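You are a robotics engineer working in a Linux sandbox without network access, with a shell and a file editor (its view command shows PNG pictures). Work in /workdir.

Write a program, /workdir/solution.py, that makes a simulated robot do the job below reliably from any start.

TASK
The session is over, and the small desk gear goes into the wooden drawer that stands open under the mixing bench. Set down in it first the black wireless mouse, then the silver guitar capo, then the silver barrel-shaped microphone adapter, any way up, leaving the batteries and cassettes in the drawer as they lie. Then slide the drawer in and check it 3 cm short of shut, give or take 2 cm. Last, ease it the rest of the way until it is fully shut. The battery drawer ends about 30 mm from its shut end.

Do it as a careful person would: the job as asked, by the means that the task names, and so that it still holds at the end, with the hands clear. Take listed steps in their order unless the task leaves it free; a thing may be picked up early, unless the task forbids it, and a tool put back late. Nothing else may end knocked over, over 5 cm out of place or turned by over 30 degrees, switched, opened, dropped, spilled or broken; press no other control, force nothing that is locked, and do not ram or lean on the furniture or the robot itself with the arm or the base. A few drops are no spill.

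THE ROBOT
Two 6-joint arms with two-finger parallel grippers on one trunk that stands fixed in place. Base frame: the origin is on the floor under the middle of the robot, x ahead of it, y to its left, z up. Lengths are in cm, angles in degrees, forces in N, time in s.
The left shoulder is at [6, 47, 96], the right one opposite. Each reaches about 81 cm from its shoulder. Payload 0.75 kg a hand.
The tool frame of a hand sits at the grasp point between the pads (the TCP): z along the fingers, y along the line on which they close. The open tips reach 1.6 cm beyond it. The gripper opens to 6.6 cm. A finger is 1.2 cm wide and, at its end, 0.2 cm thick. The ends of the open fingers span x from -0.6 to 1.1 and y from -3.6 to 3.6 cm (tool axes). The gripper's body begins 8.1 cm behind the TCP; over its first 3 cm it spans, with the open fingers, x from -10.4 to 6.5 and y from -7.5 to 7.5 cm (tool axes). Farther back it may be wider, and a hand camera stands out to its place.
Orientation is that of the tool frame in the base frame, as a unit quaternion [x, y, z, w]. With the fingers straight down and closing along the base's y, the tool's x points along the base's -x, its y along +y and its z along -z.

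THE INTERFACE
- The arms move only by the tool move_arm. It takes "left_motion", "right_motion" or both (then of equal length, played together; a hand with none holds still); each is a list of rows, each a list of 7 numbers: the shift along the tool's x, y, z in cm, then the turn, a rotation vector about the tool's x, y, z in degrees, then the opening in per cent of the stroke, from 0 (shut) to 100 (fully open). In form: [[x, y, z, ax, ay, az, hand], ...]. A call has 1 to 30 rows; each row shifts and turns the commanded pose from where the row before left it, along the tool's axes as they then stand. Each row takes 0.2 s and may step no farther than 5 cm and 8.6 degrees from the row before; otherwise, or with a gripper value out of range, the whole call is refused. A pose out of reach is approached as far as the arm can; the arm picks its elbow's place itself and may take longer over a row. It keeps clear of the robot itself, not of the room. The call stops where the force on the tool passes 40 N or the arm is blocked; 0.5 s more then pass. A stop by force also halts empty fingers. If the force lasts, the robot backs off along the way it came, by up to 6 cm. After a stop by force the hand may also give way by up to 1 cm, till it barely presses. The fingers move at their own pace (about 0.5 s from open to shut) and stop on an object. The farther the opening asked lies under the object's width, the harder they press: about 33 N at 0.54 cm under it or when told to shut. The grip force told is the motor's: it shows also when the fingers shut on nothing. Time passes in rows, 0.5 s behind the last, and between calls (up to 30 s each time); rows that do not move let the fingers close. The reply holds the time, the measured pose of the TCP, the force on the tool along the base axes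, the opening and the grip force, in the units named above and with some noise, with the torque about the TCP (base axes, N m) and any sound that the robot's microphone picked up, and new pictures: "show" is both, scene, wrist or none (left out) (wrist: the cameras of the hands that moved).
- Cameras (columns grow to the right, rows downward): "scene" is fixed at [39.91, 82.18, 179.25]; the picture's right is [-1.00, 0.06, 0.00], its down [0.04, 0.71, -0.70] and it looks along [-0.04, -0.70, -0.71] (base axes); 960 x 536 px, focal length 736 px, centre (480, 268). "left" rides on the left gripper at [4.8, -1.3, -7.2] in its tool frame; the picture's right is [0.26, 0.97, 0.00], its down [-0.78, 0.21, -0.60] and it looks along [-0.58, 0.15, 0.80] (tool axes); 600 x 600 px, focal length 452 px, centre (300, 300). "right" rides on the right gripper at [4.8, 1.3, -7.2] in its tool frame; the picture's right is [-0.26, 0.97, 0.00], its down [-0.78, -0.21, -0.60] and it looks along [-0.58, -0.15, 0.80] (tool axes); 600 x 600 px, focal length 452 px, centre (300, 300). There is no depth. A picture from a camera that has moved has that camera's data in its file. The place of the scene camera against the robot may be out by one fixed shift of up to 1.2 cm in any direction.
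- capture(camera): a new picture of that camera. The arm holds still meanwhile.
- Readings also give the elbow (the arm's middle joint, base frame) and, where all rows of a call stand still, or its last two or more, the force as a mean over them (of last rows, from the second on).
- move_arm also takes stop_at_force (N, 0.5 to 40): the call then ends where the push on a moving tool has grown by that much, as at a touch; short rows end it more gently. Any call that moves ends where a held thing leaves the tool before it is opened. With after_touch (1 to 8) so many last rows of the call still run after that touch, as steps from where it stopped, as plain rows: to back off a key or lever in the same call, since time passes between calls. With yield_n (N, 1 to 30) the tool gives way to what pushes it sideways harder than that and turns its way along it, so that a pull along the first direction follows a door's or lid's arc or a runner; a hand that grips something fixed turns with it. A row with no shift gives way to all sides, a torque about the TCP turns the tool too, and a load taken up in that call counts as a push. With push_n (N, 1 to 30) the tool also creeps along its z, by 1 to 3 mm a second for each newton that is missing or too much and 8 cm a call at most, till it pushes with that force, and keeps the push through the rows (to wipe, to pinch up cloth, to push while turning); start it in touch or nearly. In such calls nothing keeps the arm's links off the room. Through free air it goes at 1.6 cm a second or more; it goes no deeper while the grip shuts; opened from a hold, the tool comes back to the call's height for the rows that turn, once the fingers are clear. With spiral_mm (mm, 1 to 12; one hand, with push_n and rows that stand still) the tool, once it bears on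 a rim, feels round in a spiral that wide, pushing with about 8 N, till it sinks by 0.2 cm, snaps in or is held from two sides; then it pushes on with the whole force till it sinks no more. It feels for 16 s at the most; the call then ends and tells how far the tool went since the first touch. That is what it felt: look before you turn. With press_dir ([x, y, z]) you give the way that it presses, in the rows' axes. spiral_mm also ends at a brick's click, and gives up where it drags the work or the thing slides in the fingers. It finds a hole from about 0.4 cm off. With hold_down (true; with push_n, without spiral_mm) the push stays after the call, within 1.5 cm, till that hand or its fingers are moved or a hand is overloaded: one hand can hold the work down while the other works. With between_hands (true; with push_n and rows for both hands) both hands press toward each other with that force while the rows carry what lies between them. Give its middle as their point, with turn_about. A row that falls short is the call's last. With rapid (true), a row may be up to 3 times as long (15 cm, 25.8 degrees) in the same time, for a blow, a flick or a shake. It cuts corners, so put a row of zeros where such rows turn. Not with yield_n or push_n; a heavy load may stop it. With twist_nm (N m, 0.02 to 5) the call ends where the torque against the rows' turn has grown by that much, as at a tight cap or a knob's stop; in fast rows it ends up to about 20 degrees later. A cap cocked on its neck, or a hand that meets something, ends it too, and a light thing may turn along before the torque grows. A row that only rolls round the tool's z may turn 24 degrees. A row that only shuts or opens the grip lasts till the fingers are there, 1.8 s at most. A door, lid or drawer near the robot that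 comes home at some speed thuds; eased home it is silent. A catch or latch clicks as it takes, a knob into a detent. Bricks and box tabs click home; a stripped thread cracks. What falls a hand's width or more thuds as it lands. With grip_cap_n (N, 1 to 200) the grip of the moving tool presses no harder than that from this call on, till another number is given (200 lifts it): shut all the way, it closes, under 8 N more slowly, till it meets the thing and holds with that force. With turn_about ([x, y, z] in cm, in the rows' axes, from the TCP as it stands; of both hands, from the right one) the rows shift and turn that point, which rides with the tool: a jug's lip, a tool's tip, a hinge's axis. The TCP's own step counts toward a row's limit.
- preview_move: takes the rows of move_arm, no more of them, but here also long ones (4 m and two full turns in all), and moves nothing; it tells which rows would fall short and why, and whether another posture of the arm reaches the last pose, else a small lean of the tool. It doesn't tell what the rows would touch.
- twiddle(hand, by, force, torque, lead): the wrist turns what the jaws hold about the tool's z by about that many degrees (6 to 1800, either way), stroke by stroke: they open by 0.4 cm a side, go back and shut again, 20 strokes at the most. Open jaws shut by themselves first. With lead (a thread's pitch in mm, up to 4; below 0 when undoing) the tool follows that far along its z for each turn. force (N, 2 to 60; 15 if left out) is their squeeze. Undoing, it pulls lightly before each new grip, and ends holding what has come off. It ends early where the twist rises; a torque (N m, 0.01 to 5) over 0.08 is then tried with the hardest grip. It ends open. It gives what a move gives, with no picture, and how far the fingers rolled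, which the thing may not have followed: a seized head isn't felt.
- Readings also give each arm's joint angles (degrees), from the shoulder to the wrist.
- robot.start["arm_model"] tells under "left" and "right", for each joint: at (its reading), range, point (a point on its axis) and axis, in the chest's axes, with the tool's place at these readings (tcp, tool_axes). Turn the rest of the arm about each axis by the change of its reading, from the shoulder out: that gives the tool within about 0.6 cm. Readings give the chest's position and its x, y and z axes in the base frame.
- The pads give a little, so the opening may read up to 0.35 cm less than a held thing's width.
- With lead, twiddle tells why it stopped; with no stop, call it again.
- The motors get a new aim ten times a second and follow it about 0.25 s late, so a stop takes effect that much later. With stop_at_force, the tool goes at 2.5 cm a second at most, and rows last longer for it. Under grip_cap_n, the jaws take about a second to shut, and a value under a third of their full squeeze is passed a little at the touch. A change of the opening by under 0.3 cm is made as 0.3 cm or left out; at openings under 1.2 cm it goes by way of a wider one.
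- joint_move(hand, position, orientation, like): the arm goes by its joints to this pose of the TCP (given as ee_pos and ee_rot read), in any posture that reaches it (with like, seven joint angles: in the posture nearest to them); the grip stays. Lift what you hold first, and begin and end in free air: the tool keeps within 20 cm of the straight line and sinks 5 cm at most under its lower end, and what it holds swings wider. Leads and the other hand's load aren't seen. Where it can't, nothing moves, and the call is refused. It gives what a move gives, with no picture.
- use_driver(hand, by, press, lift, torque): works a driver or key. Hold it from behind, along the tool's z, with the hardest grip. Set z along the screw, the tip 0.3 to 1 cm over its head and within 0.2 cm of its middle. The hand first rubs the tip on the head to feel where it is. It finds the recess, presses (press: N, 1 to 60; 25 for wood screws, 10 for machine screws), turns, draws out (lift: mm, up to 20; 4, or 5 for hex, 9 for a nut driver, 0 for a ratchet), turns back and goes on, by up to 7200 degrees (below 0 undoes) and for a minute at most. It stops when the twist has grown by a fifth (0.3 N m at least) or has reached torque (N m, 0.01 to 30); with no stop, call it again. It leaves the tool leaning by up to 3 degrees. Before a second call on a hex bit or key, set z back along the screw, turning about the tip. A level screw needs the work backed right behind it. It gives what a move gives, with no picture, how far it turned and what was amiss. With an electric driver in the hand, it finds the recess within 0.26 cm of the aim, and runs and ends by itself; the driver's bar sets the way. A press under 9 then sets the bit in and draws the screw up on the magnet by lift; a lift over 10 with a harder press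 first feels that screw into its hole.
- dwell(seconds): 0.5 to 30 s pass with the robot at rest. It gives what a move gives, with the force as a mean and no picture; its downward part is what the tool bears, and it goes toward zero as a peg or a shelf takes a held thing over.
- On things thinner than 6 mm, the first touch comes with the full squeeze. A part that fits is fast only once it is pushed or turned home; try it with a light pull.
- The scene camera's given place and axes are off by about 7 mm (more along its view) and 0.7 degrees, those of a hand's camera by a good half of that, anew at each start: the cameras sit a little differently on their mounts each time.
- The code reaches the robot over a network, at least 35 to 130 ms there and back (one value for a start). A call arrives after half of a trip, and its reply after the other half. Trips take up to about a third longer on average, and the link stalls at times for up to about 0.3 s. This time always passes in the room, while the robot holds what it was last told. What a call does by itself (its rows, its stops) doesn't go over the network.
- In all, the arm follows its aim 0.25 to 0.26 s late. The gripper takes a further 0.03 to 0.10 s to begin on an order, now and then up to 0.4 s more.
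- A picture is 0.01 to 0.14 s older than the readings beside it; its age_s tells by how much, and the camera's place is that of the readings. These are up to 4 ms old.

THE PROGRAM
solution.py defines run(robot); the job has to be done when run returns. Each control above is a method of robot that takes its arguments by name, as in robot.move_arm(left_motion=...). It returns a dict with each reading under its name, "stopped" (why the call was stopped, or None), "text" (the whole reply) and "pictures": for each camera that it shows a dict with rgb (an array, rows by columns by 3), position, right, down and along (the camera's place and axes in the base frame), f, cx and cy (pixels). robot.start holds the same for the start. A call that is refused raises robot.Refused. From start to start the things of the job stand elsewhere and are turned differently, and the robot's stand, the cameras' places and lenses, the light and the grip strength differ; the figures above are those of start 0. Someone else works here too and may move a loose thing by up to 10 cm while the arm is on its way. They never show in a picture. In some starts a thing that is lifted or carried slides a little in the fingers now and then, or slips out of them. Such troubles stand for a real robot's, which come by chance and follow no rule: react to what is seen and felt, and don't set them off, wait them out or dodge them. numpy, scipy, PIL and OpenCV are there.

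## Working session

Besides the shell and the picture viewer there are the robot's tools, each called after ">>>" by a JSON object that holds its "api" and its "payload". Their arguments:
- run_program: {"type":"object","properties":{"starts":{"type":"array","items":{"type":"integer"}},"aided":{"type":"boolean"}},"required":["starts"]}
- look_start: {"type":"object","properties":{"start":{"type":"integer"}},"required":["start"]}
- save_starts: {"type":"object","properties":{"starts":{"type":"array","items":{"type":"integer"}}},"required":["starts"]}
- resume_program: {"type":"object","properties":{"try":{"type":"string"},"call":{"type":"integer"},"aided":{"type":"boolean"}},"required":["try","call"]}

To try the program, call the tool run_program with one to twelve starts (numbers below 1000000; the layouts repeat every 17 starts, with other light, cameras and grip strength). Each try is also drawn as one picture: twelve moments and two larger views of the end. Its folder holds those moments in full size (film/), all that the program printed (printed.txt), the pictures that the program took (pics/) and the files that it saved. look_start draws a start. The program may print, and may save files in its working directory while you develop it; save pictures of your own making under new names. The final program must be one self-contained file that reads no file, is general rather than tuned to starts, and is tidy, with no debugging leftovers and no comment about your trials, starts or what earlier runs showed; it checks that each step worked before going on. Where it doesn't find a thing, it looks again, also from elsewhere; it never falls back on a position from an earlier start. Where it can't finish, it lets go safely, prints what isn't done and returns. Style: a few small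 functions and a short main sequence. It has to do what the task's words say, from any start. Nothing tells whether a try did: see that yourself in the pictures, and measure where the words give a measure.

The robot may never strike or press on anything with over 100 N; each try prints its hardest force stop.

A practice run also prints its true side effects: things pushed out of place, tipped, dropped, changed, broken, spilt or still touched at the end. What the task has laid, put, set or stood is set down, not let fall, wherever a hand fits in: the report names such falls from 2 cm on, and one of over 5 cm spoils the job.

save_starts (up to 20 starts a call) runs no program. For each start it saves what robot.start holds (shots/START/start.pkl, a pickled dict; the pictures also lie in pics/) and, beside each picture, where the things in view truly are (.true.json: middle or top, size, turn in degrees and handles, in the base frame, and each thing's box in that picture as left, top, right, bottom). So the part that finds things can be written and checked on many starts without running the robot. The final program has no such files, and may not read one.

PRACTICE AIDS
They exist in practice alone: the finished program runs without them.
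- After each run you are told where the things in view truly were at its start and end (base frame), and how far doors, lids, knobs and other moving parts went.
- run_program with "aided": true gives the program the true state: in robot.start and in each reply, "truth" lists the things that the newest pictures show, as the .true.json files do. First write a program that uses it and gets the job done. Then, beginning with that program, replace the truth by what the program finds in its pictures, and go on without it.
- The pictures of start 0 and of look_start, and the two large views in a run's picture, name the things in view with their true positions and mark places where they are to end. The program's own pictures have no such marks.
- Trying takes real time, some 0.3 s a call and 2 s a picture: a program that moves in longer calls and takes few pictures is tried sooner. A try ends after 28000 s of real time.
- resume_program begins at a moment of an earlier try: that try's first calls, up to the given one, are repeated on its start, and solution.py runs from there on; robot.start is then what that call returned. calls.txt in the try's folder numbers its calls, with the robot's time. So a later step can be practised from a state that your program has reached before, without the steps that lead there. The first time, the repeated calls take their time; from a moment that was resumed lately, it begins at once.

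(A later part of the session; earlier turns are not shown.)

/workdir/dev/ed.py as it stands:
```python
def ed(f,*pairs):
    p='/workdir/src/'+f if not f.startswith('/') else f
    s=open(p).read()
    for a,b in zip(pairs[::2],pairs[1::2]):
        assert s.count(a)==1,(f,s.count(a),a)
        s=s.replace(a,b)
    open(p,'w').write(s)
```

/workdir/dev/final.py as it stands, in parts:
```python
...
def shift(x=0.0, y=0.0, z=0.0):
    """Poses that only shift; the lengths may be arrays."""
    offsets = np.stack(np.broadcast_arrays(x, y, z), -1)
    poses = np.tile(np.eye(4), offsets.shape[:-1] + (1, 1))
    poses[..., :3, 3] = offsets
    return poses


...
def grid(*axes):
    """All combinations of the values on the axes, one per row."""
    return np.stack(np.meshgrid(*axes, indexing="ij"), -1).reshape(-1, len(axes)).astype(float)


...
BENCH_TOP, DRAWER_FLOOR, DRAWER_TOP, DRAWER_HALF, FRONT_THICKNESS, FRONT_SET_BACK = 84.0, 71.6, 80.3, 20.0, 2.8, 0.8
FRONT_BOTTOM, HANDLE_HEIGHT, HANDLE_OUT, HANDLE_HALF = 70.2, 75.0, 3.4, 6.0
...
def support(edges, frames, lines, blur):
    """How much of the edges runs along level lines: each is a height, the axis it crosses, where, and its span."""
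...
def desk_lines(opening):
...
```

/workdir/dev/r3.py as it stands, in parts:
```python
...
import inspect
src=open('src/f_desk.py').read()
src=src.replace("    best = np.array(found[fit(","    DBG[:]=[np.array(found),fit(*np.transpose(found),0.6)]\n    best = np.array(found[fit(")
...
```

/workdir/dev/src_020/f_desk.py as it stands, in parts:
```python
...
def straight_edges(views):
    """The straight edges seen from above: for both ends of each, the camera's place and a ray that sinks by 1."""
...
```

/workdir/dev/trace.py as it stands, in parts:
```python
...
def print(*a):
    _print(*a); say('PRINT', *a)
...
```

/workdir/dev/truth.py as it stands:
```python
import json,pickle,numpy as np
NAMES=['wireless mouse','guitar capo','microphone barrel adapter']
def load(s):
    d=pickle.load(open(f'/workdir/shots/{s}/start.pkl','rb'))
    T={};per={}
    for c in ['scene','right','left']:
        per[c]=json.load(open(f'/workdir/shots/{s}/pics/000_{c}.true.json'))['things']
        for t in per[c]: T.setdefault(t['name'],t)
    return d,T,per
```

```bash
cd /workdir && cat > dev/u2.py <<'E'
import sys; sys.path.insert(0,'dev')
from env import *
D=pickle.load(open('dev/halts.pkl','rb'))
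slips, openings = grid(np.arange(-1, 1, 0.1), np.arange(-1, 10, 0.1)).T
front = FRONT_SET_BACK - openings
def base():
    lines = [(FRONT_BOTTOM, 0, front, -DRAWER_HALF, DRAWER_HALF)]
    lines += [(HANDLE_HEIGHT, 0, front - HANDLE_OUT + side, -HANDLE_HALF, HANDLE_HALF) for side in (-0.45, 0.45)]
    return lines+desk_lines(0)[0]
def tops(lim):
    return base()+[(z,0,np.where(x<lim,x,99),lo,hi) for z,_,x,lo,hi in desk_lines(openings)[1]]
V={'old':base(),'top0':tops(0.0),'top.5':tops(0.5),'top-.5':tops(-0.5),'all':tops(9)}
res={k:[] for k in V}
for name,frame,edges,seen,felt,tr in D:
    row=''
    for k,lines in V.items():
        f=support(edges,frame@shift(slips),lines,0.25); o=openings[f.argmax()]
        second=f[np.abs(openings-o)>0.7].max()
        ref=tr['now'] if tr else felt
        res[k].append((o-ref,second/f.max(),bool(tr),ref)); row+=' | %s %4.1f s%4.1f %.2f'%(k,o,slips[f.argmax()],second/f.max())
    if max(abs(res[k][-1][0]) for k in V)>0.45: print(name,tr and tr['now'],felt,row)
for k,r in res.items():
    r=np.array(r); t=r[:,2]>0
    for lab,m in(('halt',r[:,3]>0.5),('shut',r[:,3]<=0.5)):
        print(k,lab,'n',(t&m).sum(),'err mean %.2f max %.2f'%(r[t&m,0].mean(),np.abs(r[t&m,0]).max()),'rival mean %.2f max %.2f'%(r[m,1].mean(),r[m,1].max()))
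E
OMP_NUM_THREADS=1 python dev/u2.py
```

```text
011_start28 None 0  | old -0.1 s 0.1 0.82 | top0  8.0 s 0.1 1.00 | top.5  8.0 s 0.1 1.00 | top-.5  8.0 s 0.1 1.00 | all  0.5 s 0.1 0.90
011_start30 None 0  | old -0.0 s 0.1 0.74 | top0  7.6 s 0.1 0.99 | top.5  7.6 s 0.1 0.99 | top-.5  7.6 s 0.1 0.99 | all -0.0 s 0.1 0.81
011_start31 None 0  | old -0.0 s-0.0 0.84 | top0  6.6 s-0.0 0.93 | top.5  6.6 s-0.0 0.93 | top-.5  6.6 s-0.0 0.93 | all  0.5 s-0.0 0.94
011_start33 None 0  | old -0.0 s 0.1 0.89 | top0  4.6 s 0.1 0.94 | top.5  2.7 s 0.1 0.95 | top-.5  4.6 s 0.1 0.79 | all  2.7 s 0.1 0.95
012_start17 None 3.02  | old  2.4 s-0.6 0.91 | top0  3.1 s 0.1 0.93 | top.5  3.2 s 0.2 0.94 | top-.5  3.4 s 0.4 0.87 | all  2.4 s-0.6 0.96
012_start17 None 0  | old -0.0 s 0.1 0.77 | top0  5.3 s 0.1 0.95 | top.5  5.3 s 0.1 0.97 | top-.5  5.3 s 0.1 0.95 | all  0.6 s 0.1 0.92
012_start18 None 0  | old -0.0 s-0.0 0.83 | top0 -0.0 s-0.0 0.94 | top.5 -0.0 s-0.0 0.94 | top-.5 -0.0 s-0.0 0.94 | all  0.6 s-0.0 0.85
012_start21 None 0  | old -0.1 s-0.0 0.85 | top0  4.4 s-0.0 0.88 | top.5  2.5 s-0.0 0.95 | top-.5  4.4 s-0.0 0.85 | all  2.6 s-0.0 0.93
012_start29 None 0  | old -0.1 s 0.2 0.90 | top0  6.3 s 0.2 0.95 | top.5  6.3 s 0.2 0.95 | top-.5  6.3 s 0.2 0.95 | all  0.5 s 0.2 0.87
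012_start32 None 0  | old -0.0 s 0.1 0.81 | top0  5.9 s 0.1 0.98 | top.5  5.9 s 0.1 0.99 | top-.5  5.9 s 0.1 0.98 | all  0.9 s 0.1 0.94
013_start19 None 3.24  | old  2.2 s-0.8 0.96 | top0  3.3 s 0.2 0.86 | top.5  3.3 s 0.2 0.88 | top-.5  3.4 s 0.3 0.86 | all  2.3 s-0.8 0.98
013_start19 None 0  | old -0.0 s 0.2 0.77 | top0  4.5 s 0.2 0.88 | top.5  2.6 s 0.2 0.91 | top-.5  4.5 s 0.2 0.88 | all  2.6 s 0.2 0.89
013_start20 None 2.88  | old  2.7 s 0.1 0.87 | top0  2.9 s 0.2 0.96 | top.5  2.8 s 0.1 0.96 | top-.5  5.1 s 0.1 0.89 | all  2.8 s 0.1 0.88
013_start20 None 0  | old -0.0 s 0.1 0.81 | top0  6.9 s 0.1 0.97 | top.5  6.9 s 0.1 0.97 | top-.5  6.9 s 0.1 0.97 | all  0.1 s 0.1 0.91
013_start22 None 3.17  | old  2.7 s-0.0 0.81 | top0  2.7 s-0.0 0.97 | top.5  2.7 s-0.0 0.85 | top-.5  2.7 s-0.0 0.97 | all  2.7 s-0.0 0.78
013_start22 None 0  | old -0.1 s-0.0 0.73 | top0  5.8 s-0.0 0.96 | top.5  5.8 s-0.0 0.96 | top-.5  5.8 s-0.0 0.96 | all -0.0 s-0.0 0.87
013_start26 None 3.08  | old  2.0 s-0.9 0.95 | top0  3.7 s 0.5 0.91 | top.5  3.3 s 0.3 0.90 | top-.5  3.4 s 0.3 0.87 | all  2.1 s-0.9 0.97
013_start26 None 0  | old  0.1 s 0.4 0.88 | top0  3.9 s 0.4 0.88 | top.5  3.2 s 0.4 0.89 | top-.5  4.5 s 0.4 0.96 | all  3.2 s 0.4 0.95
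013_start35 None 2.98  | old  3.0 s-0.0 0.79 | top0  3.0 s-0.0 0.88 | top.5  3.2 s 0.1 0.87 | top-.5  5.1 s-0.0 0.97 | all  3.0 s-0.0 0.82
014_start50 3.27 3.28  | old  2.3 s-0.9 0.98 | top0  3.3 s 0.1 0.88 | top.5  3.3 s 0.1 0.83 | top-.5  3.4 s 0.1 0.91 | all  2.3 s-0.9 0.99
014_start50 -0.0 0  | old -0.0 s 0.1 0.75 | top0  4.6 s 0.1 0.92 | top.5  2.6 s 0.1 0.93 | top-.5  4.6 s 0.1 0.92 | all  2.6 s 0.1 0.92
014_start54 -0.0 0  | old -0.1 s-0.1 0.77 | top0  6.9 s-0.1 0.99 | top.5  6.9 s-0.1 0.99 | top-.5  6.9 s-0.1 0.99 | all -0.1 s-0.1 0.97
018_start101 3.55 3.49  | old  2.4 s-1.0 0.97 | top0  3.7 s 0.1 0.86 | top.5  3.6 s 0.1 0.94 | top-.5  3.6 s 0.1 0.91 | all  2.5 s-1.0 0.98
018_start101 -0.0 0  | old -0.1 s-0.0 0.89 | top0  4.5 s-0.0 0.94 | top.5  2.6 s-0.0 0.94 | top-.5  4.5 s-0.0 0.81 | all  2.7 s-0.0 0.94
018_start87 -0.0 0  | old -0.1 s-0.0 0.80 | top0  4.7 s-0.0 0.91 | top.5  2.5 s-0.0 0.97 | top-.5  4.7 s-0.0 0.91 | all  2.7 s-0.0 0.88
018_start95 3.52 3.42  | old  2.3 s-1.0 0.99 | top0  3.7 s 0.3 0.81 | top.5  3.5 s 0.1 0.92 | top-.5  3.5 s 0.1 0.85 | all  2.4 s-1.0 0.99
018_start95 -0.0 0  | old  0.1 s 0.2 0.72 | top0  7.0 s 0.2 1.00 | top.5  7.0 s 0.2 1.00 | top-.5  7.0 s 0.2 1.00 | all  0.1 s 0.2 0.82
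018_start98 -0.0 0  | old -0.0 s 0.1 0.75 | top0  7.9 s 0.1 0.99 | top.5  7.9 s 0.1 0.99 | top-.5  7.9 s 0.1 0.99 | all -0.0 s 0.1 0.82
019_start103 -0.0 0  | old -0.1 s-0.1 0.80 | top0  4.9 s-0.1 1.00 | top.5  4.9 s-0.1 1.00 | top-.5  4.9 s-0.1 1.00 | all  0.6 s-0.1 0.94
019_start104 -0.0 0  | old -0.0 s 0.1 0.77 | top0  5.2 s 0.1 0.90 | top.5  2.6 s 0.1 0.98 | top-.5  5.2 s 0.1 0.88 | all  3.0 s 0.1 0.91
021_start111 3.45 3.26  | old  1.4 s-1.0 0.96 | top0  3.7 s 0.4 0.90 | top.5  3.6 s 0.3 0.90 | top-.5  3.5 s 0.3 0.88 | all  2.3 s-1.0 0.98
021_start111 -0.0 0  | old -0.0 s 0.4 0.93 | top0  3.7 s 0.4 0.82 | top.5  3.2 s 0.4 0.85 | top-.5  3.7 s 0.4 0.95 | all  3.2 s 0.4 0.98
old halt n 10 err mean -0.62 max 2.05 rival mean 0.86 max 0.99
old shut n 10 err mean -0.03 max 0.10 rival mean 0.81 max 0.93
top0 halt n 10 err mean 0.08 max 0.25 rival mean 0.85 max 0.97
top0 shut n 10 err mean 4.94 max 7.90 rival mean 0.94 max 1.00
top.5 halt n 10 err mean -0.01 max 0.15 rival mean 0.83 max 0.96
top.5 shut n 10 err mean 4.02 max 7.90 rival mean 0.95 max 1.00
top-.5 halt n 10 err mean 0.00 max 0.13 rival mean 0.90 max 0.97
top-.5 shut n 10 err mean 4.94 max 7.90 rival mean 0.93 max 1.00
all halt n 10 err mean -0.47 max 1.15 rival mean 0.88 max 0.99
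all shut n 10 err mean 1.52 max 3.20 rival mean 0.90 max 0.98
```

```bash
cd /workdir && cat > dev/u3.py <<'E'
import sys; sys.path.insert(0,'dev')
from env import *
D=pickle.load(open('dev/halts.pkl','rb'))
slips, openings = grid(np.arange(-1, 1.01, 0.1), np.arange(-1, 10, 0.1)).T
front = FRONT_SET_BACK - openings
P=[]
for name,frame,edges,seen,felt,tr in D:
    S=lambda lines,b=0.25: support(edges,frame@shift(slips),lines,b)
    P.append((S([(FRONT_BOTTOM, 0, front, -DRAWER_HALF, DRAWER_HALF)]),
      S([(HANDLE_HEIGHT, 0, front - HANDLE_OUT + side, -HANDLE_HALF, HANDLE_HALF) for side in (-0.45, 0.45)]),
      S(desk_lines(0)[0][:1]),S(desk_lines(0)[0][1:]),
      S([(z,0,np.where(x<0,x,99),lo,hi) for z,_,x,lo,hi in desk_lines(openings)[1][:1]])))
for w in [(1,1,1,1,0),(1,2,1,1,0),(1,3,1,1,0),(0,1,1,1,0),(1,3,1,1,.5)]:
  for lab,pen in [('lim1',0*slips),('lim.5',999*(np.abs(slips)>0.51)),('q20',20*slips**2),('q40',40*slips**2)]:
    r=[]
    for p,(name,frame,edges,seen,felt,tr) in zip(P,D):
        f=np.dot(w,p)-pen; o=openings[f.argmax()]; ref=tr['now'] if tr else felt
        r.append((o-ref,f[np.abs(openings-o)>0.7].max()/f.max(),bool(tr),ref))
    r=np.array(r); t=r[:,2]>0; h=r[:,3]>0.5
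    print(w,lab,'halt true %.2f max %.2f, felt min %.2f max %.2f rival %.2f %.2f | shut %.2f %.2f rival %.2f %.2f'%(r[t&h,0].mean(),np.abs(r[t&h,0]).max(),r[~t&h,0].min(),r[~t&h,0].max(),r[h,1].mean(),r[h,1].max(),r[~h,0].min(),r[~h,0].max(),r[~h,1].mean(),r[~h,1].max()))
E
OMP_NUM_THREADS=1 python dev/u3.py
```

```text
(1, 1, 1, 1, 0) lim1 halt true -0.62 max 2.05, felt min -1.08 max 0.17 rival 0.86 0.99 | shut -0.20 0.10 rival 0.81 0.93
(1, 1, 1, 1, 0) lim.5 halt true -0.17 max 0.75, felt min -0.68 max 0.17 rival 0.81 1.00 | shut -0.20 0.10 rival 0.79 0.90
(1, 1, 1, 1, 0) q20 halt true -0.18 max 0.75, felt min -0.58 max 0.17 rival 0.81 0.99 | shut -0.20 0.10 rival 0.79 0.90
(1, 1, 1, 1, 0) q40 halt true -0.19 max 0.85, felt min -0.47 max 0.13 rival 0.79 0.98 | shut -0.10 -0.00 rival 0.79 0.90
(1, 2, 1, 1, 0) lim1 halt true -0.62 max 2.05, felt min -1.08 max 0.17 rival 0.87 0.99 | shut -0.20 0.10 rival 0.83 0.93
(1, 2, 1, 1, 0) lim.5 halt true -0.17 max 0.75, felt min -0.68 max 0.17 rival 0.82 1.00 | shut -0.20 0.10 rival 0.81 0.91
(1, 2, 1, 1, 0) q20 halt true -0.18 max 0.75, felt min -0.58 max 0.17 rival 0.83 0.99 | shut -0.20 0.10 rival 0.81 0.91
(1, 2, 1, 1, 0) q40 halt true -0.19 max 0.85, felt min -0.47 max 0.13 rival 0.80 0.99 | shut -0.20 -0.00 rival 0.81 0.91
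(1, 3, 1, 1, 0) lim1 halt true -0.57 max 1.55, felt min -1.08 max 0.17 rival 0.89 0.99 | shut -0.20 0.10 rival 0.85 0.95
(1, 3, 1, 1, 0) lim.5 halt true -0.12 max 0.25, felt min -0.68 max 0.17 rival 0.84 1.00 | shut -0.20 0.10 rival 0.83 0.95
(1, 3, 1, 1, 0) q20 halt true -0.13 max 0.25, felt min -0.58 max 0.17 rival 0.85 1.00 | shut -0.20 0.10 rival 0.83 0.95
(1, 3, 1, 1, 0) q40 halt true -0.14 max 0.35, felt min -0.47 max 0.13 rival 0.82 0.99 | shut -0.20 0.10 rival 0.83 0.95
(0, 1, 1, 1, 0) lim1 halt true -1.23 max 2.82, felt min -3.04 max 0.13 rival 0.97 1.00 | shut -0.90 0.90 rival 0.96 1.00
(0, 1, 1, 1, 0) lim.5 halt true -1.20 max 4.45, felt min -3.04 max 0.13 rival 0.96 1.00 | shut -0.90 0.90 rival 0.96 1.00
(0, 1, 1, 1, 0) q20 halt true -1.21 max 4.45, felt min -3.04 max 0.13 rival 0.96 1.00 | shut -0.90 0.80 rival 0.96 1.00
(0, 1, 1, 1, 0) q40 halt true -1.21 max 4.45, felt min -3.04 max 0.13 rival 0.96 1.00 | shut -0.90 0.80 rival 0.96 1.00
(1, 3, 1, 1, 0.5) lim1 halt true -0.56 max 1.45, felt min -1.08 max 0.17 rival 0.88 0.99 | shut -0.20 0.90 rival 0.86 1.00
(1, 3, 1, 1, 0.5) lim.5 halt true -0.11 max 0.19, felt min -0.68 max 0.17 rival 0.80 0.99 | shut -0.20 0.90 rival 0.85 1.00
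(1, 3, 1, 1, 0.5) q20 halt true -0.12 max 0.19, felt min -0.58 max 0.17 rival 0.83 1.00 | shut -0.20 0.10 rival 0.84 0.96
(1, 3, 1, 1, 0.5) q40 halt true -0.13 max 0.25, felt min -0.47 max 0.13 rival 0.79 0.99 | shut -0.20 0.10 rival 0.84 0.95
```

```bash
cd /workdir && cat >> dev/u3.py <<'E'
print()
for w in [(1,1,1,1,0),(1,3,1,1,0),(2,3,1,1,0),(2,4,2,2,0)]:
    rows=[]
    for p,(name,frame,edges,seen,felt,tr) in zip(P,D):
        f=np.dot(w,p)-20*slips**2; o=openings[f.argmax()]; ref=tr['now'] if tr else felt
        g=np.where(np.abs(openings-ref)>0.6,f,0); good=f[np.abs(openings-ref)<=0.6].max()
        rows.append((good-g.max(),name[-8:],ref,openings[g.argmax()],good))
    print(w); 
    for r in sorted(rows)[:5]: print('   margin %.1f %s ref %.1f rival %.1f of %.0f'%r)
E
OMP_NUM_THREADS=1 python dev/u3.py | tail -25
```

```text
(1, 1, 1, 1, 0)
   margin -3.9 start111 ref 3.5 rival 2.7 of 56
   margin 1.4 _start26 ref 3.1 rival 2.4 of 63
   margin 2.0 _start22 ref 3.2 rival 2.5 of 58
   margin 3.5 _start17 ref 3.0 rival 2.4 of 53
   margin 4.2 _start29 ref 0.0 rival 1.7 of 43
(1, 3, 1, 1, 0)
   margin 1.4 _start26 ref 3.1 rival 2.4 of 96
   margin 1.6 start111 ref 3.5 rival 2.5 of 80
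   margin 3.5 _start17 ref 3.0 rival 2.4 of 80
   margin 3.6 _start29 ref 0.0 rival -0.8 of 62
   margin 3.7 _start18 ref 0.0 rival -0.8 of 80
(2, 3, 1, 1, 0)
   margin -4.9 start111 ref 3.5 rival 2.7 of 97
   margin 1.4 _start26 ref 3.1 rival 2.4 of 115
   margin 3.5 _start17 ref 3.0 rival 2.4 of 98
   margin 3.8 _start22 ref 3.2 rival 2.5 of 97
   margin 5.2 start111 ref -0.0 rival -0.6 of 85
(2, 4, 2, 2, 0)
   margin -3.5 start111 ref 3.5 rival 2.7 of 134
   margin -0.0 _start17 ref 3.0 rival 2.4 of 133
   margin 0.9 _start26 ref 3.1 rival 2.4 of 163
   margin 4.5 _start19 ref 3.2 rival 2.3 of 145
   margin 6.0 _start22 ref 3.2 rival 2.5 of 136
```

```bash
cd /workdir && python - <<'E'
import sys; sys.path.insert(0,'dev')
from ed import ed
ed('f_desk.py','''    lines = [(FRONT_BOTTOM, 0, front, -DRAWER_HALF, DRAWER_HALF)]
    lines += [(HANDLE_HEIGHT, 0, front - HANDLE_OUT + side, -HANDLE_HALF, HANDLE_HALF) for side in (-0.45, 0.45)]
    fits = support(straight_edges(views), desk.frame @ shift(slips), lines + desk_lines(0)[0], 0.25)
    return openings[fits.argmax()]
''','''    lines = [(FRONT_BOTTOM, 0, front, -DRAWER_HALF, DRAWER_HALF), *desk_lines(0)[0]]
    handle = [(HANDLE_HEIGHT, 0, front - HANDLE_OUT + side, -HANDLE_HALF, HANDLE_HALF) for side in (-0.45, 0.45)]
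    edges, frames = straight_edges(views), desk.frame @ shift(slips)
    fits = support(edges, frames, lines, 0.25) + 3 * support(edges, frames, handle, 0.25) - 20 * slips**2
    return openings[fits.argmax()]
''')
E
dev/build.sh final; ls runs/020_start115/pics | grep png | tr '\n' ' '; grep -c . runs/020_start115/calls.txt; grep -n -i -v -E 'move_arm$|capture$' runs/020_start115/calls.txt | cut -c1-160
```

```text
1113 solution.py
000_left.png 000_right.png 000_scene.png 009_left.png 012_left.png 014_left.png 017_left.png 019_left.png 022_left.png 024_left.png 027_left.png 035_right.png 037_right.png 040_right.png 043_right.png 045_right.png 048_right.png 050_right.png 053_right.png 060_left.png 062_left.png 068_left.png 116_left.png 118_left.png 126_right.png 128_right.png 132_right.png 155_right.png 157_right.png 160_right.png 162_right.png 168_right.png 191_right.png 193_right.png 224_right.png 226_right.png 228_right.png 230_right.png 234_right.png 257_right.png 259_right.png 262_right.png 264_right.png 267_right.png 315_right.png 318_right.png 320_right.png 322_right.png 325_right.png 369_right.png 371_right.png 384_right.png 387_right.png 417_right.png 419_right.png 376
```

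View /workdir/runs/020_start115/film.png

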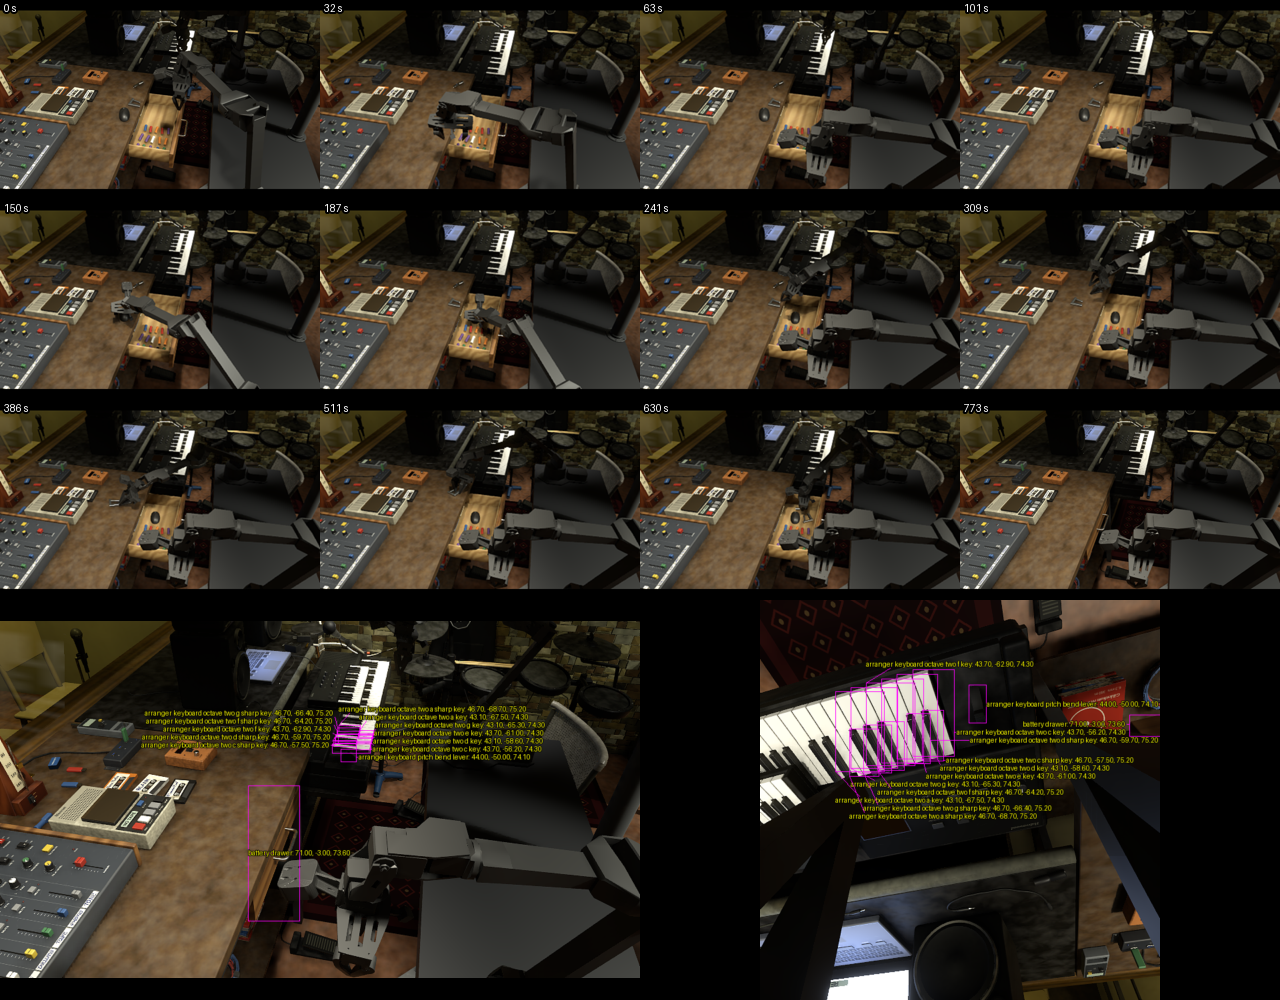

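```bash
cd /workdir && python - <<'E'
import cv2,numpy as np
ns=[126,128,132,155,160,168,191,193,224,228,234,257,262,264,267]
a=[]
for n in ns:
    im=cv2.resize(cv2.imread(f'runs/020_start115/pics/{n}_right.png'),(300,300),interpolation=cv2.INTER_AREA); im=(255*(im/255)**0.7).astype(np.uint8)
    cv2.putText(im,str(n),(5,20),0,0.7,(0,255,255),2); a.append(im)
cv2.imwrite('dev/m1.png',np.vstack([np.hstack(a[i:i+5]) for i in (0,5,10)]))
E
```

```text
(no output)
```

View /workdir/dev/m1.png

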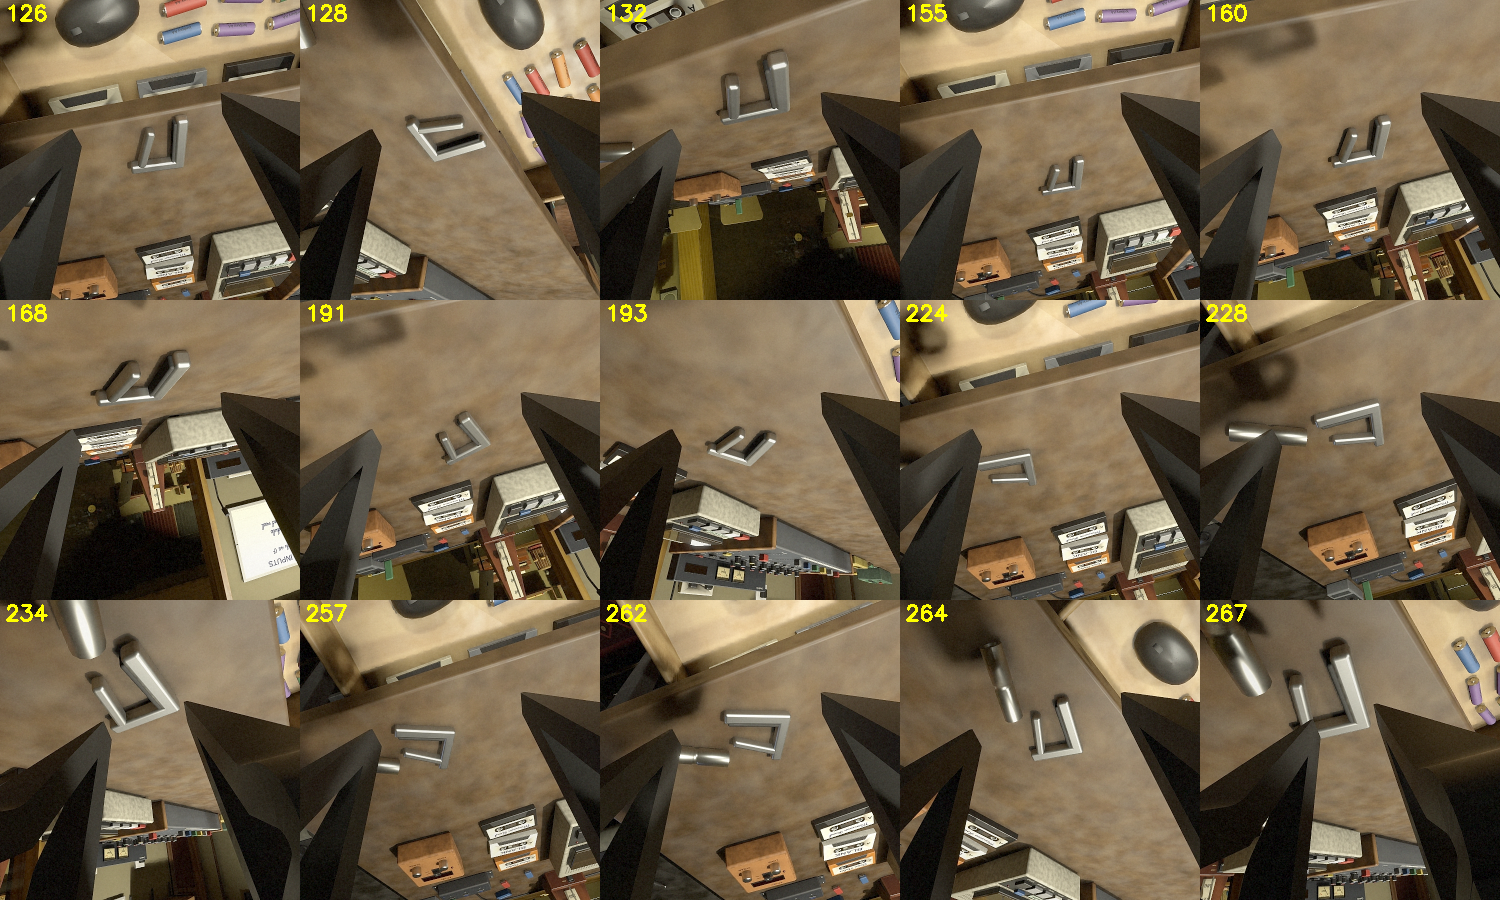

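```bash
cd /workdir && cmp solution.py dev/final.py && awk 'length>120' solution.py | wc -l && grep -n -i -E 'truth|pickle|open\(|start [0-9]|trial|TODO|debug' solution.py; cp solution.py dev/final_022.py
```

```text
0
```

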